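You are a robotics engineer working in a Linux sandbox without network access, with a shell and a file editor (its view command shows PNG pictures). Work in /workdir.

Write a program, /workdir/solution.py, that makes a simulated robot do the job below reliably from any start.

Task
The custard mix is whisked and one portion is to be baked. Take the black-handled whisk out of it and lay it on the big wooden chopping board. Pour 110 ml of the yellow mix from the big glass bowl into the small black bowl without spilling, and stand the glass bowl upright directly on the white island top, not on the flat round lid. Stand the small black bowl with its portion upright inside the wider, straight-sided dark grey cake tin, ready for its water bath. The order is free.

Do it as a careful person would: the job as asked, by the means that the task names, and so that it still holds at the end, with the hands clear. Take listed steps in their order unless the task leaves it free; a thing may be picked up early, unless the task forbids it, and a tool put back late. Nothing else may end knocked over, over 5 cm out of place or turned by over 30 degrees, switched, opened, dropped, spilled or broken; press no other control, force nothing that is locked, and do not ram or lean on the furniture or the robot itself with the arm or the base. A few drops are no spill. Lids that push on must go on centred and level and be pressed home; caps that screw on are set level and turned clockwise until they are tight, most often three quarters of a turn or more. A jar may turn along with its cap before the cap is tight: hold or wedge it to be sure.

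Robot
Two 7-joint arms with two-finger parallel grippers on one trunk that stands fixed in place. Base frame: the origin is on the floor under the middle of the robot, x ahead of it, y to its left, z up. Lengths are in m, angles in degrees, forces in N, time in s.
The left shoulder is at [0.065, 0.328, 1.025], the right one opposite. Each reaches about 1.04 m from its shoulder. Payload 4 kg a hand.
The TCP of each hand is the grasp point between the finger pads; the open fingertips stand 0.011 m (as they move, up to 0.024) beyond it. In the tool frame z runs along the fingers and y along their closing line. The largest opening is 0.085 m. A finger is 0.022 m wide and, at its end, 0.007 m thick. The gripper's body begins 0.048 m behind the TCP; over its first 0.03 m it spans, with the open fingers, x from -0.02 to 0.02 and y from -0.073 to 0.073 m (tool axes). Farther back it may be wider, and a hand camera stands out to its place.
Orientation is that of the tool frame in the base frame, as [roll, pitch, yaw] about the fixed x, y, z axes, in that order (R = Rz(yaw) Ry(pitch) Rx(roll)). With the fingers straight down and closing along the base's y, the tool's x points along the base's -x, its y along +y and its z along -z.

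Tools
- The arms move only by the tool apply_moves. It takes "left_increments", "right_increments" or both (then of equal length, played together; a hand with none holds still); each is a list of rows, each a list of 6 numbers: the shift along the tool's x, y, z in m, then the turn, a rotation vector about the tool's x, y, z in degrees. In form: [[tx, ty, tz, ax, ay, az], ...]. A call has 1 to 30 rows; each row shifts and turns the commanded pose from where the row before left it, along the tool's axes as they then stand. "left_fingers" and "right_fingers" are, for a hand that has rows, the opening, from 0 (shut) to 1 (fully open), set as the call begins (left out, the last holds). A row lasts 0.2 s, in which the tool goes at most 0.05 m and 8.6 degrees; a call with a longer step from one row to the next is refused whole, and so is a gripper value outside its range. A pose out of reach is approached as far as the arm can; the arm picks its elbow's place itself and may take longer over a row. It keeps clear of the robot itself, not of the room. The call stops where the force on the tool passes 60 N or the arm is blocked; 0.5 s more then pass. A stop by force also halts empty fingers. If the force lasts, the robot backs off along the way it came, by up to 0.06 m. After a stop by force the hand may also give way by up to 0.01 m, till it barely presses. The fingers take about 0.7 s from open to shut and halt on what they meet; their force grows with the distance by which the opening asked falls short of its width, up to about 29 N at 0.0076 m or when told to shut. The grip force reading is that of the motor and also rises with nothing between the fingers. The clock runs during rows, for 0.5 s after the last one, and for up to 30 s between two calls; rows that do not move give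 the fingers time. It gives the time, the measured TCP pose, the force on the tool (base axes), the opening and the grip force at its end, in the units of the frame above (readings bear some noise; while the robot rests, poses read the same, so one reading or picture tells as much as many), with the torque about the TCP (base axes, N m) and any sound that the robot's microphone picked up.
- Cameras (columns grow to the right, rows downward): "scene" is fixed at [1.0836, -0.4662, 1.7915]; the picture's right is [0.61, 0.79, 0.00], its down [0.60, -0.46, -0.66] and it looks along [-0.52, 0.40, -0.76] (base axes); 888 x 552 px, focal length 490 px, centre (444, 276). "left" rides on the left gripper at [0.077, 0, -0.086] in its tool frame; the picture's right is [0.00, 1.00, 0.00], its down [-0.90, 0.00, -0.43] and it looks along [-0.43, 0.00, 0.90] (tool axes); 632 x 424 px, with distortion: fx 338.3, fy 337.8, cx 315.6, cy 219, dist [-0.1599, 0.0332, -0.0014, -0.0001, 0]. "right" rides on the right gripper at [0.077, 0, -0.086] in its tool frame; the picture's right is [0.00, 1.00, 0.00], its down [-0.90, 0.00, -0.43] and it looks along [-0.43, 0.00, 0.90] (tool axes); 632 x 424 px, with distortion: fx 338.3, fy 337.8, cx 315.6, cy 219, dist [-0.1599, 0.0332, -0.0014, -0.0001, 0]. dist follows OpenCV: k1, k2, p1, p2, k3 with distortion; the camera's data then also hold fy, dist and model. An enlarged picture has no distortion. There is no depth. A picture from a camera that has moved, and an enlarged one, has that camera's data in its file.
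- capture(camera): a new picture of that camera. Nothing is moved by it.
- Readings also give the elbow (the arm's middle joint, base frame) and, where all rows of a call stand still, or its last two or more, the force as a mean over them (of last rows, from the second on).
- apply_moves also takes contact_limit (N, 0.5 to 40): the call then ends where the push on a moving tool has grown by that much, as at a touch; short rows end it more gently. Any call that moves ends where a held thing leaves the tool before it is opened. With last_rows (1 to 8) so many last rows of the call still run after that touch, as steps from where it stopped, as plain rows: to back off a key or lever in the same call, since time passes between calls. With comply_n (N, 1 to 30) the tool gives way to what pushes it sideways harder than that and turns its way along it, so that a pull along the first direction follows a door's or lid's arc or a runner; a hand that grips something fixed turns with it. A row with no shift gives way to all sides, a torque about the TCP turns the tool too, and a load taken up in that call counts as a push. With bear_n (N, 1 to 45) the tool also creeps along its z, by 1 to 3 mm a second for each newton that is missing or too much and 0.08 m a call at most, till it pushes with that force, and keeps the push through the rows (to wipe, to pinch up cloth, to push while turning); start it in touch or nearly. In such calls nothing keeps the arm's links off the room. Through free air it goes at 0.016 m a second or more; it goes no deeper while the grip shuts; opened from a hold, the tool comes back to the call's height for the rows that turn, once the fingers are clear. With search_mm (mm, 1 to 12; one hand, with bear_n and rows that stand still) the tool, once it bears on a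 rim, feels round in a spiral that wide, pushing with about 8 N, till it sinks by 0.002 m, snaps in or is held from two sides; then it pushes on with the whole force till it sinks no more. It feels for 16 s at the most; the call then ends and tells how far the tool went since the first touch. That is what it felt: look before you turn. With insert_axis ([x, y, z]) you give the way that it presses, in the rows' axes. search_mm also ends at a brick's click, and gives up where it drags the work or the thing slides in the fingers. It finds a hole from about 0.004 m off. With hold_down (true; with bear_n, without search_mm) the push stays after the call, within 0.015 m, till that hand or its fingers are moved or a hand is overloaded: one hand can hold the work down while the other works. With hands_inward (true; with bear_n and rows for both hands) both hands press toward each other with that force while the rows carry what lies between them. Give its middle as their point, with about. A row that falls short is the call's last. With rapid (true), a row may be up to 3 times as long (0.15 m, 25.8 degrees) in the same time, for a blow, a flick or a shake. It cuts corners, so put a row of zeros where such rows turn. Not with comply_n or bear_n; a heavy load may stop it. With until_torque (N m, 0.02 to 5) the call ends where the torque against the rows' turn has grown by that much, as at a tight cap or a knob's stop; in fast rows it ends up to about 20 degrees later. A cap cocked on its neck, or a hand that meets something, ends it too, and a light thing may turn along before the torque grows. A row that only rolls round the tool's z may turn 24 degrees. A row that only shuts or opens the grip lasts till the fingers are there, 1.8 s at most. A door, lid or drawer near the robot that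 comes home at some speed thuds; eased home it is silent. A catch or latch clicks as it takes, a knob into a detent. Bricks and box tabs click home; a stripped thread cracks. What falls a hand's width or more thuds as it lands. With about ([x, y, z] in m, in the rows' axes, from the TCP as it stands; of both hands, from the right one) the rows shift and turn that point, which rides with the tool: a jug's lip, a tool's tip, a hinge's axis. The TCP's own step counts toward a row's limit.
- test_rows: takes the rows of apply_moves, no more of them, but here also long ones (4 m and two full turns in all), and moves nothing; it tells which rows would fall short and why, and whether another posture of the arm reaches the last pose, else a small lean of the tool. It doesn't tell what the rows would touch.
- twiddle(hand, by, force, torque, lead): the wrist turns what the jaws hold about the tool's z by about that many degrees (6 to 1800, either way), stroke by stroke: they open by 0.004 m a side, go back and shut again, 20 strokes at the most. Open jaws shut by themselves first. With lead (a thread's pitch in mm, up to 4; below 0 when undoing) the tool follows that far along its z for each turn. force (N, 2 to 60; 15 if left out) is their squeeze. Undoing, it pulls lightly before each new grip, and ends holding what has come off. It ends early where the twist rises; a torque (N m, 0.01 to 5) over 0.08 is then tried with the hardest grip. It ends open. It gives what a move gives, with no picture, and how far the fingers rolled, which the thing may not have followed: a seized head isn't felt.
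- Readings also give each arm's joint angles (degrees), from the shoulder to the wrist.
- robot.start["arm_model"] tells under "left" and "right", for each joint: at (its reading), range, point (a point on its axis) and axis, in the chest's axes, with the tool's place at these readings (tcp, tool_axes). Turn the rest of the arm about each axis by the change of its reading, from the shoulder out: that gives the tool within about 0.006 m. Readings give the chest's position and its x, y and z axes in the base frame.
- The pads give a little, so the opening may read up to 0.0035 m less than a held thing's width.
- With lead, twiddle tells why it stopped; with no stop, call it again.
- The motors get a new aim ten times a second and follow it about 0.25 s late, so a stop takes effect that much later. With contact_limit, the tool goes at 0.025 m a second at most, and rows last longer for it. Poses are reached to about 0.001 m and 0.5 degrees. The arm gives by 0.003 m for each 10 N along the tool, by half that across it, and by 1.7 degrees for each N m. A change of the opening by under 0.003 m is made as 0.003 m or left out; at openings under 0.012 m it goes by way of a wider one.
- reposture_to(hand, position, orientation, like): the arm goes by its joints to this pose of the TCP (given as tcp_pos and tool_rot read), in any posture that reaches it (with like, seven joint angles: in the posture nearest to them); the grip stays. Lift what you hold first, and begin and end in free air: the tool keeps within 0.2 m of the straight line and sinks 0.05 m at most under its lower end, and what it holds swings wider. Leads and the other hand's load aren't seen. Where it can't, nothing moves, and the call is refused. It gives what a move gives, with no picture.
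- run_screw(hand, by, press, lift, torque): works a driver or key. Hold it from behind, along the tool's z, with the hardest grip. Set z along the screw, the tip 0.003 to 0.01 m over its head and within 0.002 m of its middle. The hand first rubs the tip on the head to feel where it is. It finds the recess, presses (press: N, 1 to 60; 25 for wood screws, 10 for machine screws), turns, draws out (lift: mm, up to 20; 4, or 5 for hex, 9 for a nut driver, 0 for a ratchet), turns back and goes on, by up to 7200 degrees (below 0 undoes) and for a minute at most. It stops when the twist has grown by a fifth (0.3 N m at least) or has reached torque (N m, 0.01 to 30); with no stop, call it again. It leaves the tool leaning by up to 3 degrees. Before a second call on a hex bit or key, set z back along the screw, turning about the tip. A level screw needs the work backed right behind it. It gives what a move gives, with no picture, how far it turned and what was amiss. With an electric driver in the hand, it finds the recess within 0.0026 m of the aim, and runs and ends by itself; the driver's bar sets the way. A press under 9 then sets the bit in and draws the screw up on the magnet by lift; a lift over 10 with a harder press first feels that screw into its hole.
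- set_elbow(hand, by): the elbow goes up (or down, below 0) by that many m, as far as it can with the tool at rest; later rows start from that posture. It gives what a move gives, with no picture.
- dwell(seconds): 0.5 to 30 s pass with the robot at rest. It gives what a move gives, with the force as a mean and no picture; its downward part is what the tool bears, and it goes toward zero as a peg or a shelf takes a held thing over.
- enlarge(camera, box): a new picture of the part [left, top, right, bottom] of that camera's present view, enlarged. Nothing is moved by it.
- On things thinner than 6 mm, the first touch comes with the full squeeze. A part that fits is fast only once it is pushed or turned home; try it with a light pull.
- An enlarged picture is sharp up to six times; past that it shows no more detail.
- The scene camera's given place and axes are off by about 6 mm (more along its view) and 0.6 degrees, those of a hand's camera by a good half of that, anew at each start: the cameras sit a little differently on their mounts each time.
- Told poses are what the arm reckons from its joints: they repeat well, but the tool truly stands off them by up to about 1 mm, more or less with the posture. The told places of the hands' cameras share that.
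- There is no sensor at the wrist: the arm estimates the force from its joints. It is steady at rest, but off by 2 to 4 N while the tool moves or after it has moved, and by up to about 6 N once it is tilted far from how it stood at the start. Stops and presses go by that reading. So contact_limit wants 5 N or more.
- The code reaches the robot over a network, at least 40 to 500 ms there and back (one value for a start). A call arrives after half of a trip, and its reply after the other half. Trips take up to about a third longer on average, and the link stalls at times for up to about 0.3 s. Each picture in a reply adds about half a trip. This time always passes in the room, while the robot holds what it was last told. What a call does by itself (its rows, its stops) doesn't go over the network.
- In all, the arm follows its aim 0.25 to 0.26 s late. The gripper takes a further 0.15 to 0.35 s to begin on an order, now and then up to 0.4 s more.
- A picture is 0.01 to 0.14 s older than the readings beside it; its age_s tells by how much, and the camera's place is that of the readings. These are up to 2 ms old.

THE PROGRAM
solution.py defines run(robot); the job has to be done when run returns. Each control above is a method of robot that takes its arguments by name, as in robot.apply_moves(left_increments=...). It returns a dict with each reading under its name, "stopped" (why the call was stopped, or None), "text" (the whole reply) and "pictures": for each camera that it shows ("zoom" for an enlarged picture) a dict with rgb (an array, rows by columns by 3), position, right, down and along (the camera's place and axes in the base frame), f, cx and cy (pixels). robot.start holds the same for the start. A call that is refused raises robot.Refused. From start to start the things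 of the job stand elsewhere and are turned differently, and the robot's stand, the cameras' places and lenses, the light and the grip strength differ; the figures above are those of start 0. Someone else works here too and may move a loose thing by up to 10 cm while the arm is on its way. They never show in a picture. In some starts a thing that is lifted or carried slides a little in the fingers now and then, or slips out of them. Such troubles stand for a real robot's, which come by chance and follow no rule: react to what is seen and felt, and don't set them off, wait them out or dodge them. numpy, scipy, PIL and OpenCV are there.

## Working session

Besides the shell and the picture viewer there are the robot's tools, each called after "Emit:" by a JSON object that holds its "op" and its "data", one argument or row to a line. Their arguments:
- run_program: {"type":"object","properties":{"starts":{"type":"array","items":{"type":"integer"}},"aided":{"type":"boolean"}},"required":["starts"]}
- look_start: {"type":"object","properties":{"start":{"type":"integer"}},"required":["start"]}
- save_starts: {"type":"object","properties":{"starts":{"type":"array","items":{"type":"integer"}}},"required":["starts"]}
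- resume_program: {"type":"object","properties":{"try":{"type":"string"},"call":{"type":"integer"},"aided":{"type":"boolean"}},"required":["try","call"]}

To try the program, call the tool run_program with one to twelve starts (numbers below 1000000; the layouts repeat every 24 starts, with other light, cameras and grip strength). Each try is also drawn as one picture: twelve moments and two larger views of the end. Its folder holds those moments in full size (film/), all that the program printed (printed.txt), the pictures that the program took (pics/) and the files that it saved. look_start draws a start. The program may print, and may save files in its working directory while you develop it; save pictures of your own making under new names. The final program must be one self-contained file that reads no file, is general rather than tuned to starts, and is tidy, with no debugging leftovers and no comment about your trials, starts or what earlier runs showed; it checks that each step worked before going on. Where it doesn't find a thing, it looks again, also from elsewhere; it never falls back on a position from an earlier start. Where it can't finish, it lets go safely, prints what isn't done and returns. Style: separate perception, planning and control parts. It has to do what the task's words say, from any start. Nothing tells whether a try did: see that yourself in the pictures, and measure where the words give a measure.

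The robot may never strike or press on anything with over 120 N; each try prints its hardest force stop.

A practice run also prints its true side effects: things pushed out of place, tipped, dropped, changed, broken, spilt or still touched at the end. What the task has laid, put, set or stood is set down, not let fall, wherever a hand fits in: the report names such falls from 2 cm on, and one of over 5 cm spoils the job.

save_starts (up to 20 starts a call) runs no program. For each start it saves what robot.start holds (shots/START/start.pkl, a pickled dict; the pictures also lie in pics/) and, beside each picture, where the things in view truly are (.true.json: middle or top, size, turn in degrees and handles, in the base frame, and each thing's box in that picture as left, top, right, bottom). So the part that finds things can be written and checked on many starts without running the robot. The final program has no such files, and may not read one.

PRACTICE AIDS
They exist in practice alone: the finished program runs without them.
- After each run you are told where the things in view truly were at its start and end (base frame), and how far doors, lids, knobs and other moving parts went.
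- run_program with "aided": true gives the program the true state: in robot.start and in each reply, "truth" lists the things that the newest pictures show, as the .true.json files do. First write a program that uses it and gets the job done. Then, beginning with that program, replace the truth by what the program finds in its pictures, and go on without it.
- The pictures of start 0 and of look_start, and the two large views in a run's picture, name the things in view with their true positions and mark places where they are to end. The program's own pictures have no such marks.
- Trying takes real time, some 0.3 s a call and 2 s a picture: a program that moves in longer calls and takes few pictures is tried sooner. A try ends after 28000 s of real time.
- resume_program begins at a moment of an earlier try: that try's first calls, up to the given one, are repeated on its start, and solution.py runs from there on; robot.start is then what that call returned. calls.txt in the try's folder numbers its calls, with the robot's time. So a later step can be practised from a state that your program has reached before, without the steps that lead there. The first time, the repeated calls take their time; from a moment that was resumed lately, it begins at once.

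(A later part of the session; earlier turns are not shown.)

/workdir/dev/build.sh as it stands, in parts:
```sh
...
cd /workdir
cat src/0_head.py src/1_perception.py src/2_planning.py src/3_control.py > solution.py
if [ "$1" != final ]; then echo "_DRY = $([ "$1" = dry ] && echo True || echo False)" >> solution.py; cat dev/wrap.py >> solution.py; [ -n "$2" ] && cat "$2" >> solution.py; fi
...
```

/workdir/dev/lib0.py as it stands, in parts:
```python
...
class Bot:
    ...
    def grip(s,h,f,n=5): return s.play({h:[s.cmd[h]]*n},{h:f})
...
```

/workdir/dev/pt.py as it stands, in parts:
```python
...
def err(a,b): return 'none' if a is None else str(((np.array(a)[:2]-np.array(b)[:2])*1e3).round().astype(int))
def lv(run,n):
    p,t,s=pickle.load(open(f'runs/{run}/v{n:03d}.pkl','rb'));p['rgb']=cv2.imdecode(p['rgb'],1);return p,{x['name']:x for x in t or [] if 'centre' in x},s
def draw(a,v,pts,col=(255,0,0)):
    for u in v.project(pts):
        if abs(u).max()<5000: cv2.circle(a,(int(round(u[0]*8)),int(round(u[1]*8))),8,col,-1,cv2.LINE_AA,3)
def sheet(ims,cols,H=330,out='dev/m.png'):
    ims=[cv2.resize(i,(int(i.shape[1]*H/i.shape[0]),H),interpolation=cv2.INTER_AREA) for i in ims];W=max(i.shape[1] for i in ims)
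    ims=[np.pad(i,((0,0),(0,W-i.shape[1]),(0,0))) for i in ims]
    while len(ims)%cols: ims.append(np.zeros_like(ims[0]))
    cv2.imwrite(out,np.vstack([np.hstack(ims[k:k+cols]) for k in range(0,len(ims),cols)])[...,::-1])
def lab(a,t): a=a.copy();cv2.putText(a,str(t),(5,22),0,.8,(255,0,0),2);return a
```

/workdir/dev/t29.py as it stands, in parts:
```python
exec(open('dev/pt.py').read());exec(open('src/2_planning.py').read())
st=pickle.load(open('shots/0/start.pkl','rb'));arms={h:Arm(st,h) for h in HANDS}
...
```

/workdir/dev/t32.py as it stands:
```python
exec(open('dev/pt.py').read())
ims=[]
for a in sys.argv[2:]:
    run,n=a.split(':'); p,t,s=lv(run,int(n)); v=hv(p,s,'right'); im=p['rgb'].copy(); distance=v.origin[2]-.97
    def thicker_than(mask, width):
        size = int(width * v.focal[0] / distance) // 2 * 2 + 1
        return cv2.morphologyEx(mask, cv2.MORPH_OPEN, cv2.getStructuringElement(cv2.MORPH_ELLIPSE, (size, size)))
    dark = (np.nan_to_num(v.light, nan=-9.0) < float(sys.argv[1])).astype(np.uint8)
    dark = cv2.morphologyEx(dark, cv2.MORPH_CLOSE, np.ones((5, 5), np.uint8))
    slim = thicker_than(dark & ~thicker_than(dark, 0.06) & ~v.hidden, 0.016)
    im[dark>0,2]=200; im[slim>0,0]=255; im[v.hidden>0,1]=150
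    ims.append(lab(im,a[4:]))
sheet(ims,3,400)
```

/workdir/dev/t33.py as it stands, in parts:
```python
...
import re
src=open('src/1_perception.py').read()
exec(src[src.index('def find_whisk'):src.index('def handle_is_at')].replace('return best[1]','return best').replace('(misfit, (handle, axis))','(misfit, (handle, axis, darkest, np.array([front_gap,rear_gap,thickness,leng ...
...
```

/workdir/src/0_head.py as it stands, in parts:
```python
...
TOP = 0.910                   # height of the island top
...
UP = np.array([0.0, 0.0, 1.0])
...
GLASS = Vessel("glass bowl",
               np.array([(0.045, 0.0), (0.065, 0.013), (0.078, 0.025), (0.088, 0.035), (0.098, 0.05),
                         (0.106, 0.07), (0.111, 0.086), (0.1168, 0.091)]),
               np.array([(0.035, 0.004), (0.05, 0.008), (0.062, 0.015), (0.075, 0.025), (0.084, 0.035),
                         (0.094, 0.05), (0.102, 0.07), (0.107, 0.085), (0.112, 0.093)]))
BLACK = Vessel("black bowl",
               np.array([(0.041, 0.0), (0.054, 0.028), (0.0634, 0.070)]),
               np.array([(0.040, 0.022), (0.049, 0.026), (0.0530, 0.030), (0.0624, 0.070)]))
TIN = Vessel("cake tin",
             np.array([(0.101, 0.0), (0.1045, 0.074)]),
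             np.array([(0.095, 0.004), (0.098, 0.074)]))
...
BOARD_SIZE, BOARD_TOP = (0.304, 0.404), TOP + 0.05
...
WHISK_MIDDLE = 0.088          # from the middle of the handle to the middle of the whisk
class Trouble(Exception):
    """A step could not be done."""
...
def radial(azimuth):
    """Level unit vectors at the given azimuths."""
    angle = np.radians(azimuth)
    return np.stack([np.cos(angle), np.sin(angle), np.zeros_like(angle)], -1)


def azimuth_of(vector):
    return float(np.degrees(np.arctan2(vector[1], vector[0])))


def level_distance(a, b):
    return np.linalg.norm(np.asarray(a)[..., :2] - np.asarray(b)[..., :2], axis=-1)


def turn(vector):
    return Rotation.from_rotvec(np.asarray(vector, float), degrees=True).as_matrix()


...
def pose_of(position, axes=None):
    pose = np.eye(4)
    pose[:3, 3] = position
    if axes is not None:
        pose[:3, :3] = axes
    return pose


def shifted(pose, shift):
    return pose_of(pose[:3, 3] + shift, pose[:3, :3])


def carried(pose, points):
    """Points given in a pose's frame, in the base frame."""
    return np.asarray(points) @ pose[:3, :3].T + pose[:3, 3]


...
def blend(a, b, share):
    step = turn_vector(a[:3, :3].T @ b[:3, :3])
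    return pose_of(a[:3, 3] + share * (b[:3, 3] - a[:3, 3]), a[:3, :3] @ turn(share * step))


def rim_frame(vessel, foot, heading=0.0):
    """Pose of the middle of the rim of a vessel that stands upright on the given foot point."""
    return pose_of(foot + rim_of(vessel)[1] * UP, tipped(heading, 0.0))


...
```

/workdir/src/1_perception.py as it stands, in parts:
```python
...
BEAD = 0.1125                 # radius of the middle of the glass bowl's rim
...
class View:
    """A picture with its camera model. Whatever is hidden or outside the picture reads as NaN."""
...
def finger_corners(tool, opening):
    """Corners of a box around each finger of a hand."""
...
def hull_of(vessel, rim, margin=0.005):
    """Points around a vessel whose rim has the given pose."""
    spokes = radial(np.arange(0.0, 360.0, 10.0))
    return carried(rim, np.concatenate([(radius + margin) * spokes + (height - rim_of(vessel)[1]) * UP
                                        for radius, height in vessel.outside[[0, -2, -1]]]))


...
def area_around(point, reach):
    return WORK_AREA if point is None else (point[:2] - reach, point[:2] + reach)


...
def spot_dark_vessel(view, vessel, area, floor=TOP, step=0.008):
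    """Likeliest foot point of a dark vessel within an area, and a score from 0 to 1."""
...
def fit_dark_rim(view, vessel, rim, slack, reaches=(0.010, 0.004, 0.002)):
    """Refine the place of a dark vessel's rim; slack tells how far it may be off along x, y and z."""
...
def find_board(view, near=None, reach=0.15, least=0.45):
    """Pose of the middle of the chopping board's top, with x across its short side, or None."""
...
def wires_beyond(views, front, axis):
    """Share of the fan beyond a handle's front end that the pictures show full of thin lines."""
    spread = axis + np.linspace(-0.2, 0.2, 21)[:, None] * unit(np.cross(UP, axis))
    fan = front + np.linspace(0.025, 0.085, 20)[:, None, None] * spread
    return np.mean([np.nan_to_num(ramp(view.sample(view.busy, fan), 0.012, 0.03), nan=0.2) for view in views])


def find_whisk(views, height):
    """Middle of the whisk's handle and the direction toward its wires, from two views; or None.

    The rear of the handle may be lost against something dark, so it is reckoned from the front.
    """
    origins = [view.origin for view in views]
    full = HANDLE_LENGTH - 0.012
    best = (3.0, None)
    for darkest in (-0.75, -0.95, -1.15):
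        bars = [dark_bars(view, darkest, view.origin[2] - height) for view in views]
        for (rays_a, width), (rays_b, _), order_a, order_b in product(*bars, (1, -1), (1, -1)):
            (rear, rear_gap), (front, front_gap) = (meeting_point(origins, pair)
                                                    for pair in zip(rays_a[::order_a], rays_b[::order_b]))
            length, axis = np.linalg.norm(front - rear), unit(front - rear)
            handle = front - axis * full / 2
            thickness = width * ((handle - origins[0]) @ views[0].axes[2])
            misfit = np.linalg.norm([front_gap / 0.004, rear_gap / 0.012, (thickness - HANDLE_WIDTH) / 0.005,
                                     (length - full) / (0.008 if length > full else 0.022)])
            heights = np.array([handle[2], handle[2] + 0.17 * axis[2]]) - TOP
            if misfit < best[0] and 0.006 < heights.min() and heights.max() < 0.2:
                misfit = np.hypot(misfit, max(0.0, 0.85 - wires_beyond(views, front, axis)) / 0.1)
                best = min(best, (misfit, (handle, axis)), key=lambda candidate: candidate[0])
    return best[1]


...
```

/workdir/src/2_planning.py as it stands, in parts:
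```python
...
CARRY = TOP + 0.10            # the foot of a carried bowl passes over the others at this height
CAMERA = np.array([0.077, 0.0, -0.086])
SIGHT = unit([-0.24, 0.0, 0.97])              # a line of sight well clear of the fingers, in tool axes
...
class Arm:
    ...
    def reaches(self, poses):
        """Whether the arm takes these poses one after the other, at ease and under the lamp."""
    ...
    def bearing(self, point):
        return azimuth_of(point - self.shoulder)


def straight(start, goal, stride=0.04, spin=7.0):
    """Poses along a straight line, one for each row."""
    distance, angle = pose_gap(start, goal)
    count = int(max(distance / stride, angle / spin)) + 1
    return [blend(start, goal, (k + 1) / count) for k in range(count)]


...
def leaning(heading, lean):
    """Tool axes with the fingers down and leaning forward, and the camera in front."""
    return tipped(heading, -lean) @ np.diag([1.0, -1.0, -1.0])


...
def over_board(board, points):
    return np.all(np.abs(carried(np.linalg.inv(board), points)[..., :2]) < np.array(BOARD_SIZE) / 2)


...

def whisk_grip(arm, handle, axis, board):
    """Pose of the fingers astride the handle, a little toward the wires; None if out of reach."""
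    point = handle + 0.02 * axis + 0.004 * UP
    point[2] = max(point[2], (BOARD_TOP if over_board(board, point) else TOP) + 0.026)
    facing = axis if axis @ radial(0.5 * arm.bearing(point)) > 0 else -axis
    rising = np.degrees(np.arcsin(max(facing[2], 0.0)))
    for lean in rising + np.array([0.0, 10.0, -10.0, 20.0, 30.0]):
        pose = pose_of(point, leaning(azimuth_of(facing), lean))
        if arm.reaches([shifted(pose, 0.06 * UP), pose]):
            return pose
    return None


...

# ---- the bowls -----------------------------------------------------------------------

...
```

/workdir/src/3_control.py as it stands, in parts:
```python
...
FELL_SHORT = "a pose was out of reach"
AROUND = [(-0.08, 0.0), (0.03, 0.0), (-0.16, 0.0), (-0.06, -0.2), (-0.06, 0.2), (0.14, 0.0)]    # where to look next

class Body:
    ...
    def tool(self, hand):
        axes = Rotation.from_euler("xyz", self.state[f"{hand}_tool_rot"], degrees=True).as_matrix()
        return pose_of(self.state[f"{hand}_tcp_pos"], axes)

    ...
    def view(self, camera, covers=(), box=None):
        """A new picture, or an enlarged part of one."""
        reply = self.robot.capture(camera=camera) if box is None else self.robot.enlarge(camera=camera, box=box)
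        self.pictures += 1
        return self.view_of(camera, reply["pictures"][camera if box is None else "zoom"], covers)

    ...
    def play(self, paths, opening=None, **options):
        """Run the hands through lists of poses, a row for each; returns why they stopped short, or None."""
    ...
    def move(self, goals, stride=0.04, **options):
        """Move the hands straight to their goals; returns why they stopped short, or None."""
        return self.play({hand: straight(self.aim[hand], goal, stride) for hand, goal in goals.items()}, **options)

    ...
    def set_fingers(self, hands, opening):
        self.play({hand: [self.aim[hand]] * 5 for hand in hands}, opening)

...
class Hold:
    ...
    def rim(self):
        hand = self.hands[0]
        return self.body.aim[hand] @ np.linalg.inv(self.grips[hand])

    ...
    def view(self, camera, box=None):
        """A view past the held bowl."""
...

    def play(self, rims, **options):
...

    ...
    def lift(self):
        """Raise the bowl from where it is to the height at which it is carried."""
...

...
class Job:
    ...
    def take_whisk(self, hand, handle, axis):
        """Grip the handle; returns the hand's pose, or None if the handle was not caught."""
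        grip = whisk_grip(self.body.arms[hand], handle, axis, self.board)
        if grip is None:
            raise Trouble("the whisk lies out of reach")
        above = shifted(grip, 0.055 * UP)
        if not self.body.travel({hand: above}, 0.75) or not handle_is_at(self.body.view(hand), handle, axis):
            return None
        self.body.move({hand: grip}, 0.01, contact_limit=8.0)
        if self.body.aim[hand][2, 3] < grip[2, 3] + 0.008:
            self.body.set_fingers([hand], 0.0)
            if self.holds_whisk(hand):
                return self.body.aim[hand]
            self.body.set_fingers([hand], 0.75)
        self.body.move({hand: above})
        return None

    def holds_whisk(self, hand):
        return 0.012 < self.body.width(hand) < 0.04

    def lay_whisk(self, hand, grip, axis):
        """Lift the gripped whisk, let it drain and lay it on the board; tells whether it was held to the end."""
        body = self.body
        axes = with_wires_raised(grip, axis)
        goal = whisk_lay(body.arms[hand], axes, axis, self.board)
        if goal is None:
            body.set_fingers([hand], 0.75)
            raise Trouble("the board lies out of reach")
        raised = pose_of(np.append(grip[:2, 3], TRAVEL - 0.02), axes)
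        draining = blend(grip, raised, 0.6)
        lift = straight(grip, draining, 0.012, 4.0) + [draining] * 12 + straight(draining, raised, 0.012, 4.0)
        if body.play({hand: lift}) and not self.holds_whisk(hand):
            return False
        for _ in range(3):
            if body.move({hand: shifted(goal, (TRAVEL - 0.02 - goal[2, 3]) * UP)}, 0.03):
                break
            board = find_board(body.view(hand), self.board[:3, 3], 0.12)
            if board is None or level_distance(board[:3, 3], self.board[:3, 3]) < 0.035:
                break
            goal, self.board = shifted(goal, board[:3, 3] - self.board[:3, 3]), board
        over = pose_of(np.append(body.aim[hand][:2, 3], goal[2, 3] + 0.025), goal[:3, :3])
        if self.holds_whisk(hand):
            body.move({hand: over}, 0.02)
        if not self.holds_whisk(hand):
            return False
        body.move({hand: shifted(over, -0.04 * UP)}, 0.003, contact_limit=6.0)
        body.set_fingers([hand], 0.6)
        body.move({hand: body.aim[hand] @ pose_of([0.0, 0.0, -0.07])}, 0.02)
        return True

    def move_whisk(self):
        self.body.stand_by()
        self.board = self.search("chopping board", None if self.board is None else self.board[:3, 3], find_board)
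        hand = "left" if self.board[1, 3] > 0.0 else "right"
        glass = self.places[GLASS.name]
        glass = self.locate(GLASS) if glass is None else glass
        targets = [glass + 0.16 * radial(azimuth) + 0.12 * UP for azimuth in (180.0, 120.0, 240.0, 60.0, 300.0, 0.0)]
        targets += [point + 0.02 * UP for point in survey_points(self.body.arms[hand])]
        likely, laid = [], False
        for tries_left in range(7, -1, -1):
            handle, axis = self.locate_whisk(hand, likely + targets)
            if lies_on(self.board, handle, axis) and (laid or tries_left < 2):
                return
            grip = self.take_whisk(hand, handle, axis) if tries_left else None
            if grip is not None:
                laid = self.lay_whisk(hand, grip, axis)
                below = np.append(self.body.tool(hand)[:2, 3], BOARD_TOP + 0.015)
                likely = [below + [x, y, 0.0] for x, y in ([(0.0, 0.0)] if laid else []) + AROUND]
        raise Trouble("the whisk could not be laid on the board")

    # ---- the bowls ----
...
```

```bash
cd /workdir; python3 dev/t31.py $(cd runs; ls -d 014_*) | cut -c1-110; for k in 0 1 4; do echo == $k; awk '/RESULT after/{f=1} f' runs/014_start$k/log.txt | grep -v capture | tail -12 | cut -c1-150; done
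```

```text
014_start0 10 mis 0.4 err [1.8 0.2 0.4] ang 0 wires 0.89 / 0.18 0.55s
014_start0 21 NONE [array([270.8,  16.8]), array([428.3,  71.6])]
014_start0 25 mis 1.6 err [3.3 0.6 1.3] ang 3 wires 0.89 / 0.18 0.59s
014_start1 10 mis 1.4 err [ 3.2  2.  -1.5] ang 1 wires 0.73 / 0.15 0.54s
014_start1 21 mis 1.0 err [1.3 3.4 3.5] ang 3 wires 0.83 / 0.31 0.42s
014_start10 10 mis 1.0 err [ 5.5  1.1 -8.1] ang 1 wires 0.87 / 0.14 0.61s
014_start10 21 NONE [array([273.8,  43.7]), array([429.2,  99.8])]
014_start10 25 NONE [array([224.2, 183.9]), array([382.1, 231.4])]
014_start10 33 NONE [array([27.5, 69.1]), array([161.1,  51. ])]
014_start10 37 NONE [array([516.4, 172. ]), array([628.3, 257. ])]
014_start10 41 NONE [array([192.6, 338.8]), array([340.3, 379.5])]
014_start10 45 mis 1.0 err [ 3.8  0.9 -6.9] ang 0 wires 0.78 / 0.11 0.63s
014_start11 10 mis 0.6 err [ 3.7  1.2 -5.5] ang 1 wires 0.82 / 0.19 0.60s
014_start11 21 NONE [array([269.9,  41.8]), array([424.8, 101.5])]
014_start11 25 NONE [array([216.8, 179.9]), array([370.9, 234.2])]
014_start11 33 NONE [array([20.8, 65. ]), array([157.7,  45.2])]
014_start11 37 NONE [array([506.4, 177.7]), array([626.9, 263.6])]
014_start11 41 NONE [array([182.8, 339.7]), array([324.3, 380.5])]
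014_start11 45 mis 0.8 err [ 5.2  0.9 -6.1] ang 1 wires 0.79 / 0.16 0.64s
014_start11 60 mis 1.2 err [-2.1 -1.5 -5.2] ang 2 wires 0.91 / 0.08 0.52s
014_start2 10 mis 0.9 err [ 5.1  3.  -4.6] ang 0 wires 0.77 / 0.19 0.63s
014_start2 21 NONE [array([283.7,  44.1]), array([429.7, 109. ])]
014_start2 25 NONE [array([228.5, 179.3]), array([373.8, 237.5])]
014_start2 33 NONE [array([41.1, 51.3]), array([172.4,  43.4])]
014_start2 43 NONE [array([283.1,  42.8]), array([432. , 109.4])]
014_start2 47 NONE [array([227.6, 180.5]), array([374.5, 238.5])]
014_start2 55 NONE [array([41. , 50.3]), array([171.1,  44.2])]
014_start2 59 NONE [array([512.8, 185.6]), array([626.3, 273. ])]
014_start2 63 NONE [array([188.3, 333.1]), array([326.5, 378.3])]
014_start2 67 mis 1.0 err [ 4.8  3.  -2.5] ang 1 wires 0.75 / 0.16 0.58s
014_start2 82 mis 1.1 err [-1.1  0.8 -1.9] ang 2 wires 0.88 / 0.05 0.40s
014_start3 10 mis 0.6 err [9.3 3.  5.3] ang 1 wires 0.90 / 0.16 0.49s
014_start3 21 NONE [array([271.9,  70.5]), array([428.3, 130.4])]
014_start3 25 NONE [array([222.2, 214.3]), array([374.9, 266.8])]
014_start3 33 mis 2.3 err [ -49.1 -277.9 -100.1] ang 118 wires 0.82 / 0.89 0.43s
014_start3 37 NONE [array([510.7, 207.9]), array([622.8, 297.1])]
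014_start3 41 NONE [array([192.7, 370.1]), array([335. , 411.2])]
014_start3 45 mis 0.5 err [9.1 3.  6.7] ang 1 wires 0.81 / 0.13 0.63s
014_start3 60 mis 1.2 err [ 4.7 -1.6  4.7] ang 1 wires 0.87 / 0.06 0.53s
014_start4 10 mis 1.0 err [-2.   4.  -3.4] ang 1 wires 0.78 / 0.18 0.63s
014_start4 21 NONE [array([274.9,  37.5]), array([430.8,  93.3])]
014_start4 25 NONE [array([226.5, 175.1]), array([383.8, 225.4])]
014_start4 33 NONE [array([27. , 58.8]), array([163.9,  47.2])]
014_start4 41 NONE [array([192.8, 329.7]), array([336.6, 373.5])]
014_start4 45 mis 1.0 err [-2.   3.8 -2.4] ang 0 wires 0.76 / 0.16 0.62s
014_start5 10 mis 0.6 err [ 2.2 -5.7 -3.4] ang 1 wires 0.87 / 0.18 0.47s
014_start5 21 NONE [array([262.5,  56.6]), array([420.4, 110.5])]
014_start5 25 NONE [array([215.5, 197.9]), array([371.2, 243.4])]
014_start5 33 NONE [array([16.4, 96.5]), array([150.4,  69. ])]
014_start5 37 NONE [array([504.7, 182.2]), array([621. , 264.4])]
014_start5 41 NONE [array([192.4, 352.5]), array([331.7, 388.8])]
014_start5 45 mis 1.0 err [ 1.9 -5.9 -1.6] ang 1 wires 0.75 / 0.14 0.58s
014_start5 60 mis 1.0 err [-4.8 -6.5 -1.2] ang 4 wires 0.91 / 0.08 0.44s
014_start6 10 mis 1.2 err [6.4 6.5 0.3] ang 2 wires 0.77 / 0.19 0.40s
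014_start6 21 NONE [array([282.9,  60.5]), array([430.6, 125.9])]
014_start6 25 NONE [array([230.6, 197.8]), array([375.9, 257.2])]
014_start6 33 NONE [array([38.4, 72.7]), array([175. ,  60.6])]
014_start6 37 NONE [array([511.6, 203.8]), array([622. , 289.4])]
014_start6 41 NONE [array([196.1, 354.3]), array([332.4, 397.1])]
014_start6 45 mis 1.8 err [4.9 6.1 2.9] ang 2 wires 0.69 / 0.15 0.37s
014_start6 60 mis 1.2 err [1.2 4.  4. ] ang 1 wires 0.84 / 0.08 0.35s
014_start7 10 mis 0.6 err [ 1.5 -1.6  3.4] ang 1 wires 0.82 / 0.17 0.37s
014_start7 21 NONE [array([272. ,  47.1]), array([421.7, 111.4])]
014_start7 25 NONE [array([218.5, 182.9]), array([364.7, 243.1])]
014_start7 33 NONE [array([30.8, 57. ]), array([161.1,  48.2])]
014_start7 37 NONE [array([505. , 188.7]), array([619.2, 271.8])]
014_start7 41 NONE [array([178.5, 340.2]), array([319. , 383.1])]
014_start7 45 mis 0.8 err [ 1.7 -0.9  3.6] ang 1 wires 0.78 / 0.13 0.62s
014_start7 60 mis 1.2 err [-3.3 -3.1  2.6] ang 2 wires 0.86 / 0.09 0.52s
014_start8 10 mis 1.6 err [0.4 1.1 1.7] ang 2 wires 0.76 / 0.17 0.63s
014_start8 21 NONE [array([210.9, 206. ]), array([310.3, 250.9])]
014_start8 25 NONE [array([179.6, 313.1]), array([270.8, 350.6])]
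014_start8 29 NONE [array([244.8, 131.9]), array([344.6, 184.9])]
014_start8 33 NONE [array([ 54.3, 218.7]), array([139.5, 211.2])]
014_start8 37 NONE [array([365.8, 306.1]), array([451.8, 365.9])]
014_start8 45 NONE [array([210.6, 266.8]), array([308.7, 311.1])]
014_start8 53 NONE [array([ 94.8, 325. ]), array([176.9, 338.2])]
014_start8 81 NONE [array([125.4, 355.4]), array([208.7, 380. ])]
014_start9 10 mis 0.7 err [ 6.2 -0.3 -0.2] ang 1 wires 0.89 / 0.15 0.45s
014_start9 21 mis 2.9 err [ 6.7 -0.1 -1.3] ang 1 wires 0.57 / 0.07 0.39s
014_start9 25 NONE [array([219.9, 212.5]), array([371.4, 261.9])]
014_start9 33 NONE [array([21.6, 93.2]), array([154.3,  79.2])]
014_start9 37 NONE [array([504.9, 196.2]), array([620.3, 277. ])]
014_start9 41 NONE [array([190.6, 368.2]), array([332.6, 404.8])]
014_start9 45 mis 0.9 err [ 5.7 -0.1  0.8] ang 1 wires 0.77 / 0.10 0.40s
== 0
      lies_on -> False [0.00s]
 26   62.2 apply_ r n8 [0.5302, 0.0235, 1.0833] F[0, 1, -1] w0.0641 J[37, 42, -1, 39, 1, 100, -28]  
      handle_is_at -> True [0.01s]
 28   65.6 apply_ r n6 [0.53, 0.0235, 1.0283] F[0, 0, -1] w0.0641 J[36, 41, -1, 50, 1, 89, -28]  
 29   68.1 apply_ r n5 [0.5296, 0.0236, 1.03] F[-1, 0, 1] w0.0259 J[36, 40, -1, 51, 1, 89, -28]  
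      TRUTH whisk [0.59, 0.032, 0.996] 25 [[0.508, 0.02, 1.031]]
 30   70.5 apply_ r n5 [0.5297, 0.0238, 1.0281] F[-1, 0, -1] w0.0641 J[36, 40, -1, 51, 1, 88, -28]  
      TRUTH whisk [0.591, 0.032, 0.996] 25 [[0.509, 0.02, 1.032]]
RESULT trouble at call 30 the board lies out of reach
Stopped: the board lies out of reach.
Not done: the whisk is not on the board; the portion is not poured; the glass bowl does not stand on the island top; the black bowl does not stand in 
 31   74.2 apply_ r n13 [0.3789, -0.2603, 1.1905] F[0, 1, 0] w0.0641 J[27, -16, 5, 98, 10, 74, -23]  
== 1
      find_whisk -> ([0.386 0.003 0.952], [0.777 0.197 0.598]) [0.56s]
      lies_on -> False [0.00s]
 22   58.5 apply_ r n8 [0.4009, 0.0076, 1.0232] F[1, -1, 0] w0.0641 J[25, 14, -43, 112, 56, 46, -87]  
      handle_is_at -> True [0.02s]
 24   62.1 apply_ r n6 [0.401, 0.0074, 0.9684] F[2, -1, 1] w0.0641 J[29, 19, -40, 118, 68, 43, -102]  
 25   65.0 apply_ r n5 [0.4012, 0.0074, 0.9685] F[2, -1, 1] w0.0255 J[29, 19, -40, 118, 68, 43, -101]  
      TRUTH whisk [0.455, 0.022, 0.999] 35 [[0.383, 0.004, 0.948]]
 26   67.4 apply_ r n5 [0.4012, 0.0074, 0.9685] F[2, -1, 1] w0.0636 J[29, 19, -40, 118, 68, 43, -101]  
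RESULT trouble at call 26 the board lies out of reach
Stopped: the board lies out of reach.
Not done: the whisk is not on the board; the portion is not poured; the glass bowl does not stand on the island top; the black bowl does not stand in 
 27   70.7 apply_ r n12 [0.3795, -0.2605, 1.1906] F[1, -1, -1] w0.0636 J[2, -16, -11, 98, 2, 73, -13]  
== 4
 46   86.4 apply_ r n7 [0.5268, 0.0226, 1.0793] F[-1, -1, 0] w0.0635 J[27, 43, -29, 41, 19, 99, -38]  
      handle_is_at -> True [0.02s]
 48   89.8 apply_ r n6 [0.5268, 0.0232, 1.0236] F[-1, 1, 1] w0.0635 J[25, 43, -28, 52, 18, 89, -39]  
 49   92.3 apply_ r n5 [0.5265, 0.0232, 1.0283] F[-1, -1, 5] w0.0273 J[26, 42, -28, 52, 19, 89, -39]  
      TRUTH whisk [0.595, 0.029, 0.997] 23 [[0.511, 0.021, 1.03]]
      TRUTH glass mixing bowl [0.65, 0.039, 0.96] 0
 50   95.1 apply_ r n5 [0.5268, 0.0232, 1.0287] F[0, -1, 0] w0.0635 J[26, 42, -28, 52, 19, 89, -39]  
      TRUTH whisk [0.595, 0.029, 0.997] 24 [[0.512, 0.021, 1.03]]
RESULT trouble at call 50 the board lies out of reach
Stopped: the board lies out of reach.
Not done: the whisk is not on the board; the portion is not poured; the glass bowl does not stand on the island top; the black bowl does not stand in 
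 51   98.7 apply_ r n13 [0.3812, -0.2599, 1.1869] F[-1, 0, 0] w0.0635 J[-3, -15, -15, 98, 1, 73, -12]  
```

```bash
cd /workdir; grep -n capture runs/014_start4/log.txt | head -12; python3 dev/t32.py -0.95 014_start4:19 014_start4:21 014_start4:23 014_start4:25 014_start8:19 014_start8:21
```

```text
20:  6        capture right  (['stopped', 'text', 'taken', 'truth', 'pictures'], 'taken')
23:  8        capture right  
25: 10        capture right  
29: 12        capture right  
42: 19        capture right  
44: 21        capture right  
47: 23        capture right  
49: 25        capture right  
52: 27        capture right  
54: 29        capture right  
57: 31        capture right  
59: 33        capture right  
```

View /workdir/dev/m.png

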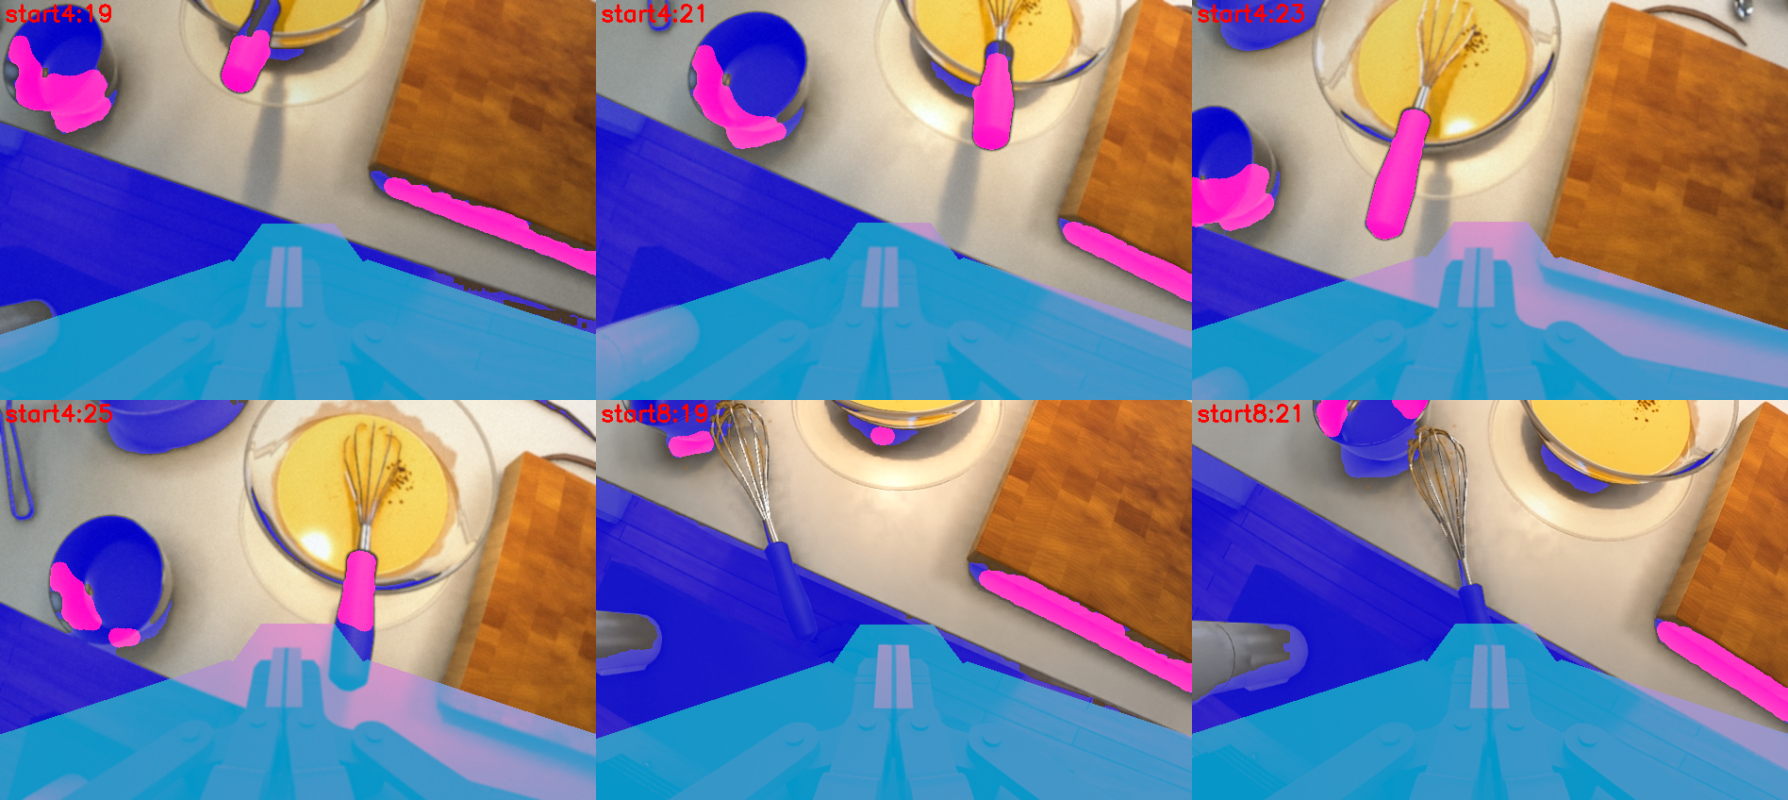

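```bash
cd /workdir; python3 - <<'E'
s=open('src/1_perception.py').read()
s=s.replace("""                misfit = np.hypot(misfit, max(0.0, 0.85 - wires_beyond(views, front, axis)) / 0.1)
""","""                amiss = max(0.0, 0.8 - wires_beyond(views, front, axis), wires_beyond(views, rear, -axis) - 0.5)
                misfit = np.hypot(misfit, amiss / 0.1)
""")
open('src/1_perception.py','w').write(s)
s=open('src/2_planning.py').read()
a=s.index('def whisk_grip'); b=s.index('# ---- the bowls')
s=s[:a]+'''def whisk_grip(arm, handle, axis, board, glass):
    """Pose of the fingers astride the handle, a little toward the wires; None if out of reach."""
    point = handle + 0.02 * axis + 0.004 * UP
    beneath = BOARD_TOP if over_board(board, point) else TOP
    if level_distance(point, glass) < BEAD + 0.025 and point[2] > BOARD_TOP + 0.04:
        beneath = rim_frame(GLASS, glass)[2, 3]
    point[2] = max(point[2], beneath + 0.026)
    facing = axis if axis @ radial(0.5 * arm.bearing(point)) > 0 else -axis
    rising = np.degrees(np.arcsin(max(facing[2], 0.0)))
    for lean in rising + np.array([0.0, 10.0, -10.0, 20.0, 30.0]):
        pose = pose_of(point, leaning(azimuth_of(facing), lean))
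        if arm.reaches([shifted(pose, 0.06 * UP), pose]):
            return pose
    return None


def whisk_lift(grip, axis, glass):
    """Path that raises the whisk and brings it just past level, since it droops in the fingers.

    Out of the custard it first goes toward the middle of the bowl, and rests there to drain.
    """
    slope = np.degrees(np.arcsin(-axis[2]))
    place, ahead = np.append(grip[:2, 3], WHISK_CARRY), radial(azimuth_of(axis))
    in_custard = slope > 10.0 and level_distance(place + 0.15 * ahead, glass) < BEAD
    if in_custard:
        place = place + np.clip((glass - place) @ ahead - 0.095, 0.0, 0.045) * ahead
    raised = pose_of(place, turn(np.cross(ahead, UP) * (slope + 4.0)) @ grip[:3, :3])
    halfway = pose_of(place, blend(grip, raised, 0.45)[:3, :3])
    return straight(grip, halfway, 0.01, 4.0) + [halfway] * 12 * int(in_custard) + straight(halfway, raised, 0.01, 4.0)


def whisk_lay(arm, axes, axis, board):
    """Pose of the hand that lays the whisk slantwise across the middle of the board; or None."""
    for slant in (55.0, 40.0, 75.0):
        headings = azimuth_of(board[:3, 0]) + np.array([-slant, slant, 180.0 - slant, slant - 180.0])
        swings = (headings - azimuth_of(axis) + 180.0) % 360.0 - 180.0
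        for swing in sorted(swings, key=lambda angle: abs(azimuth_of(turn(angle * UP) @ axes[:, 0]) + 20.0)):
            point = board[:3, 3] - (WHISK_MIDDLE - 0.02) * radial(azimuth_of(axis) + swing)
            pose = pose_of(point + 0.026 * UP, turn(swing * UP) @ axes)
            if arm.reaches([shifted(pose, (WHISK_CARRY - pose[2, 3]) * UP), pose]):
                return pose
    return None


'''+s[b:]
s=s.replace("CAMERA = np.array([0.077","WHISK_CARRY = TOP + 0.185     # and so does the whisk\nCAMERA = np.array([0.077")
open('src/2_planning.py','w').write(s)
s=open('src/3_control.py').read()
s=s.replace("handle, axis, self.board)","handle, axis, self.board, self.places[GLASS.name])")
a=s.index("        axes = with_wires_raised"); b=s.index("            board = find_board(body.view(hand)")
s=s[:a]+'''        lift = whisk_lift(grip, axis, self.places[GLASS.name])
        goal = whisk_lay(body.arms[hand], lift[-1][:3, :3], axis, self.board)
        if goal is None:
            body.set_fingers([hand], 0.75)
            raise Trouble("the board lies out of reach")
        body.play({hand: lift})
        for _ in range(3):
            if not self.holds_whisk(hand) or body.move({hand: shifted(goal, (WHISK_CARRY - goal[2, 3]) * UP)}, 0.03):
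                break
'''+s[b:]
s=s.replace("""                below = np.append(self.body.tool(hand)[:2, 3], BOARD_TOP + 0.015)
                likely = [below + [x, y, 0.0] for x, y in ([(0.0, 0.0)] if laid else []) + AROUND]
""","""                below = np.append(self.body.tool(hand)[:2, 3], BOARD_TOP + 0.015)
                likely = [handle] if level_distance(below, handle) < 0.1 else []
                likely += [below + [x, y, 0.0] for x, y in AROUND]
""")
s=s.replace("AROUND = [(-0.08, 0.0), (0.03, 0.0), (-0.16, 0.0), (-0.06, -0.2), (-0.06, 0.2), (0.14, 0.0)]    # where to look next","AROUND = [(0.0, 0.0), (-0.06, 0.0), (-0.12, 0.0), (0.06, 0.0), (-0.18, 0.0), (-0.03, -0.2), (-0.03, 0.2), (0.12, 0.0)]")
open('src/3_control.py','w').write(s)
E
sed -n '/def lay_whisk/,/# ---- the bowls/p' src/3_control.py; cat dev/t29.py | head -30
```

```text
    def lay_whisk(self, hand, grip, axis):
        """Lift the gripped whisk, let it drain and lay it on the board; tells whether it was held to the end."""
        body = self.body
        lift = whisk_lift(grip, axis, self.places[GLASS.name])
        goal = whisk_lay(body.arms[hand], lift[-1][:3, :3], axis, self.board)
        if goal is None:
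            body.set_fingers([hand], 0.75)
            raise Trouble("the board lies out of reach")
        body.play({hand: lift})
        for _ in range(3):
            if not self.holds_whisk(hand) or body.move({hand: shifted(goal, (WHISK_CARRY - goal[2, 3]) * UP)}, 0.03):
                break
            board = find_board(body.view(hand), self.board[:3, 3], 0.12)
            if board is None or level_distance(board[:3, 3], self.board[:3, 3]) < 0.035:
                break
            goal, self.board = shifted(goal, board[:3, 3] - self.board[:3, 3]), board
        over = pose_of(np.append(body.aim[hand][:2, 3], goal[2, 3] + 0.025), goal[:3, :3])
        if self.holds_whisk(hand):
            body.move({hand: over}, 0.02)
        if not self.holds_whisk(hand):
            return False
        body.move({hand: shifted(over, -0.04 * UP)}, 0.003, contact_limit=6.0)
        body.set_fingers([hand], 0.6)
        body.move({hand: body.aim[hand] @ pose_of([0.0, 0.0, -0.07])}, 0.02)
        return True

    def move_whisk(self):
        self.body.stand_by()
        self.board = self.search("chopping board", None if self.board is None else self.board[:3, 3], find_board)
        hand = "left" if self.board[1, 3] > 0.0 else "right"
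        glass = self.places[GLASS.name]
        glass = self.locate(GLASS) if glass is None else glass
        targets = [glass + 0.16 * radial(azimuth) + 0.12 * UP for azimuth in (180.0, 120.0, 240.0, 60.0, 300.0, 0.0)]
        targets += [point + 0.02 * UP for point in survey_points(self.body.arms[hand])]
        likely, laid = [], False
        for tries_left in range(7, -1, -1):
            handle, axis = self.locate_whisk(hand, likely + targets)
            if lies_on(self.board, handle, axis) and (laid or tries_left < 2):
                return
            grip = self.take_whisk(hand, handle, axis) if tries_left else None
            if grip is not None:
                laid = self.lay_whisk(hand, grip, axis)
                below = np.append(self.body.tool(hand)[:2, 3], BOARD_TOP + 0.015)
                likely = [handle] if level_distance(below, handle) < 0.1 else []
                likely += [below + [x, y, 0.0] for x, y in AROUND]
        raise Trouble("the whisk could not be laid on the board")

    # ---- the bowls ----
exec(open('dev/pt.py').read());exec(open('src/2_planning.py').read())
st=pickle.load(open('shots/0/start.pkl','rb'));arms={h:Arm(st,h) for h in HANDS}
for k in range(12):
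    t=json.load(open(glob.glob(f'shots/{k}/pics/*scene.true.json')[0])); t=t if isinstance(t,list) else t['things']
    print(k,{x['name']:x.get('centre') for x in t if x['name'] in('black bowl','cake tin') and 'centre' in x})
H=np.arange(-15,76,15.)
for pos in [(.33,.2),(.35,.32),(.47,.27),(.53,.32),(.45,.42),(.64,.26),(.75,.26),(.7,.36),(.75,.36),(.83,.36),(.75,.45)]:
    o=str(pos)
    for hand,leans in(('left',(15,25,40)),('right',(25,35,45,55))):
        for lean in leans:
            g=rim_grip(BLACK,72*(1 if hand=='left' else -1),lean)
            o+='  %s%d:'%(hand[0],lean)+''.join('#' if arms[hand].reaches([rim_frame(BLACK,np.array([*pos,TOP+r]),h)@g for r in(.1,0)]) else '.' for h in H)
    print(o)
```

```bash
cd /workdir; awk '/portion_in_tin|RESULT poured/{c++} c>=1' runs/013_start0/log.txt | tail -52 | cut -c1-250
```

```text
(no output)
```

```bash
cd /workdir; tail -56 runs/013_start0/log.txt | cut -c1-250
```

```text
 74        capture left  
      spot_dark_vessel cake tin -> ([0.744 0.314 0.91 ], 0.812) [0.06s]
      fit_dark_rim cake tin -> (P[0.745 0.31  0.984] r[0. 0. 0.], 0.640) [0.03s]
 75        capture scene  
      spot_dark_vessel cake tin -> ([0.747 0.312 0.91 ], 0.963) [0.07s]
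      fit_dark_rim cake tin -> (P[0.745 0.314 0.984] r[0. 0. 0.], 0.925) [0.02s]
 76  156.0 apply_ l n6 [0.3582, 0.2709, 1.1497] F[0, 1, 2] w0.0000 J[-5, -24, -12, 112, -4, 61, -1]  
 77        capture left  
      spot_dark_vessel black bowl -> ([0.466 0.267 0.91 ], 1.000) [0.06s]
      fit_dark_rim black bowl -> (P[0.469 0.266 0.98 ] r[0. 0. 0.], 0.850) [0.02s]
      black_bowl_heading -> 11.803 [0.01s]
      black_bowl_heading -> None [0.09s]
      black_bowl_heading -> 11.803 [0.00s]
      black_bowl_heading -> None [0.09s]
      black_bowl_heading -> 11.803 [0.01s]
      black_bowl_heading -> 10.469 [0.01s]
 78  160.8 apply_ l n17 [0.4768, 0.3386, 1.026] F[0, 0, 1] w0.0319 J[-7, 6, 9, 109, -25, 53, 33] r n17 [0.5031, 0.2037, 1.0254] F[-1, 1, -1] w0.0319 J[59, 28, 5, 97, 70, 10, -97]  
 79        capture left  
 80        capture right  
      spot_dark_vessel black bowl -> ([0.459 0.264 0.91 ], 0.688) [0.05s]
      fit_dark_rim black bowl -> (P[0.466 0.262 0.98 ] r[0. 0. 0.], 0.576) [0.02s]
      spot_dark_vessel black bowl -> ([0.467 0.264 0.91 ], 0.490) [0.05s]
      fit_dark_rim black bowl -> (P[0.468 0.264 0.98 ] r[0. 0. 0.], 0.505) [0.02s]
 81  162.7 apply_ l n1 [0.4747, 0.3361, 1.0261] F[0, 1, 1] w0.0319 J[-7, 6, 9, 110, -25, 53, 33] r n1 [0.5009, 0.2004, 1.0249] F[-1, 2, 0] w0.0319 J[60, 28, 6, 98, 71, 10, -98]  
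 82  165.4 apply_ l n6 [0.4726, 0.3244, 0.9777] F[-1, 1, 0] w0.0319 J[-6, 9, 8, 116, -29, 44, 37] r n6 [0.4955, 0.2099, 0.9772] F[0, 1, 0] w0.0319 J[84, 37, 42, 101, 72, -9, -111]  
 83  167.8 apply_ l n5 [0.4722, 0.3242, 0.9787] F[-4, -2, 2] w0.0065 J[-6, 9, 8, 116, -29, 44, 36] r n5 [0.4955, 0.2106, 0.9771] F[1, 5, 1] w0.0067 J[84, 37, 41, 101, 72, -8, -113]  
      TRUTH black bowl [0.472, 0.265, 0.946] 0
      black_bowl_heading -> 10.469 [0.01s]
 84  170.9 apply_ l n11 [0.4733, 0.324, 1.0777] F[-3, -2, 0] w0.0065 J[-5, 2, 8, 103, -21, 61, 25] r n11 [0.4964, 0.2101, 1.0763] F[-2, 3, -3] w0.0067 J[51, 25, -9, 91, 56, 21, -79]  
      TRUTH black bowl [0.474, 0.265, 1.045] 1
 85  177.0 apply_ l n27 [0.7528, 0.3725, 1.0762] F[-4, 1, -1] w0.0065 J[-9, 45, 8, 39, -25, 83, 19] r n27 [0.7739, 0.2572, 1.0771] F[1, 1, -2] w0.0060 J[35, 63, -32, 22, 37, 47, -27]  
      TRUTH black bowl [0.753, 0.313, 1.044] 2
 86        capture left  
 87        capture right  
 88        capture scene  
      spot_dark_vessel cake tin -> ([0.747 0.312 0.91 ], 0.675) [0.07s]
      fit_dark_rim cake tin -> (P[0.746 0.312 0.984] r[0. 0. 0.], 0.358) [0.02s]
 89  179.7 apply_ l n3 [0.7526, 0.3719, 1.0605] F[-3, 2, -1] w0.0065 J[-9, 44, 8, 42, -25, 80, 20] r n3 [0.7736, 0.2568, 1.061] F[2, 0, -1] w0.0060 J[34, 62, -30, 26, 38, 43, -29]  
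      TRUTH black bowl [0.753, 0.312, 1.028] 2
 90  185.6 apply_ l n30 [0.7526, 0.3729, 0.9825] F[-4, 2, 0] w0.0065 J[-9, 45, 7, 55, -25, 67, 25] r n30 [0.7739, 0.2577, 0.9857] F[0, 0, -2] w0.0060 J[33, 64, -28, 36, 42, 33, -37] ["stopped in row 26 (left hand): the force on the tool changed by as
      TRUTH black bowl [0.754, 0.312, 0.951] 3
      sink -> 0.001 [0.02s]
 91  187.9 apply_ l n5 [0.7527, 0.3702, 0.9825] F[-2, -2, 2] w0.0317 J[-9, 45, 7, 55, -25, 67, 25] r n5 [0.7697, 0.2617, 0.9893] F[-4, 5, 1] w0.0312 J[32, 64, -29, 37, 42, 32, -36]  
      TRUTH black bowl [0.751, 0.311, 0.949] 0
      TRUTH cake tin_top [0.741, 0.305, 0.914]
      TRUTH cake tin [0.741, 0.305, 0.947] 0
 92  190.6 apply_ l n6 [0.7548, 0.3816, 1.031] F[-2, 0, 0] w0.0319 J[-10, 45, 7, 46, -25, 76, 22] r n6 [0.779, 0.2477, 1.0311] F[0, 3, 0] w0.0319 J[30, 63, -33, 32, 38, 38, -29]  
      TRUTH black bowl [0.751, 0.313, 0.949] 0
      TRUTH cake tin_top [0.741, 0.307, 0.914]
      TRUTH cake tin [0.741, 0.307, 0.947] 0
 93  192.3 apply_ r n20 [0.778, 0.2478, 1.1233] F[-2, 1, -2] w0.0319 J[38, 67, -36, 1, 34, 60, -16] ['right hand out of reach, approached as far as the arm can: row 3 (row 3: joint 4 at its end (1 is at the shoulder); short by 0.027 m and 0.0 degrees
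 94  198.2 repost r n0 [0.3806, -0.2601, 1.1902] F[-1, 0, -1] w0.0319 J[13, -15, -5, 98, 6, 73, -18]  
 95  202.7 apply_ l n8 [0.5661, 0.3141, 1.1487] F[-1, 0, 1] w0.0000 J[17, -3, 14, 107, 3, 31, -4]  
 96        capture left  
 97  205.2 apply_ l n7 [0.3802, 0.3797, 1.1895] F[-1, -1, 0] w0.0000 J[10, -18, 15, 99, 2, 72, 5]  
 98  207.3 repost l n0 [0.3802, 0.3798, 1.1896] F[-1, 0, 0] w0.0000 J[-14, -16, 1, 99, -6, 73, 15]  
```

```bash
cd /workdir; cat > dev/t34.py <<'E'
exec(open('dev/pt.py').read())
import re
ims=[]
for run in sys.argv[1:]:
    L=open(f'runs/{run}/log.txt').read()
    m=list(re.finditer(r'(\d+)\s+capture left\s*\n(?:.*TRUTH.*\n)*\s*(\d+)\s+capture right\s*\n(?:.*TRUTH.*\n)*\s*(\d+)\s+capture scene.*\n(?:.*TRUTH.*\n)*.*spot_dark_vessel cake tin',L))
    if not m: continue
    m=m[-1]; o=run
    tin=np.array(eval(re.findall(r'TRUTH cake tin_top (\[.*\])',L[:m.start()])[-1])); bb=np.array(eval(re.findall(r'TRUTH black bowl (\[.*\])',L[:m.start()])[-1]))
    hull=hull_of(BLACK,pose_of(bb+.035*UP))
    for n,h in zip(m.groups(),('left','right','scene')):
        p,t,s=lv(run,int(n)); v=View(p,[hull]+(finger_corners(tool(s,h),s[h+'_grip_width']) if h!='scene' else []))
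        foot,score=spot_dark_vessel(v,TIN,area_around(tin+[.03,.02,0],.15)); rim,ag=fit_dark_rim(v,TIN,rim_frame(TIN,foot),(.02,.02,1e-5))
        o+='  %s %.2f %.2f %s'%(h,score,ag,err(rim[:3,3],tin))
        if len(ims)<6: im=p['rgb'].copy(); im[v.hidden>0,1]=150; draw(im,v,carried(rim,.1045*radial(np.arange(0,360,10.)))); ims.append(lab(im,run[4:]+h))
    print(o)
sheet(ims,3,400)
E
python3 dev/t34.py $(cd runs; ls -d 013_*)
```

```text
013_start0  left 0.40 0.28 [-1  0]  right 0.28 0.10 [-82 160]  scene 0.65 0.38 [6 2]
013_start1  left 0.43 0.31 [-5  0]  right 0.31 0.19 [0 2]  scene 0.71 0.36 [-11 -11]
013_start10  left 0.43 0.33 [1 0]  right 0.27 0.09 [-84 162]  scene 0.54 0.24 [-5 -7]
013_start11  left 0.43 0.35 [ 1 -3]  right 0.29 0.19 [0 3]  scene 0.74 0.50 [  7 -25]
013_start2  left 0.43 0.32 [ 1 -5]  right 0.26 0.14 [1 4]  scene 0.68 0.51 [  5 -20]
013_start3  left 0.43 0.33 [-1  1]  right 0.38 0.27 [8 3]  scene 0.69 0.43 [ 0 19]
013_start5  left 0.46 0.36 [ 3 -2]  right 0.38 0.26 [-1 -5]  scene 0.44 0.49 [9 1]
013_start6  left 0.40 0.32 [2 0]  right 0.34 0.23 [4 5]  scene 0.71 0.47 [-6  6]
013_start7  left 0.40 0.33 [ 0 -4]  right 0.27 0.11 [-97 160]  scene 0.69 0.30 [-15  24]
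013_start9  left 0.43 0.34 [3 1]  right 0.28 0.06 [-61 146]  scene 0.46 0.08 [-7 -1]
```

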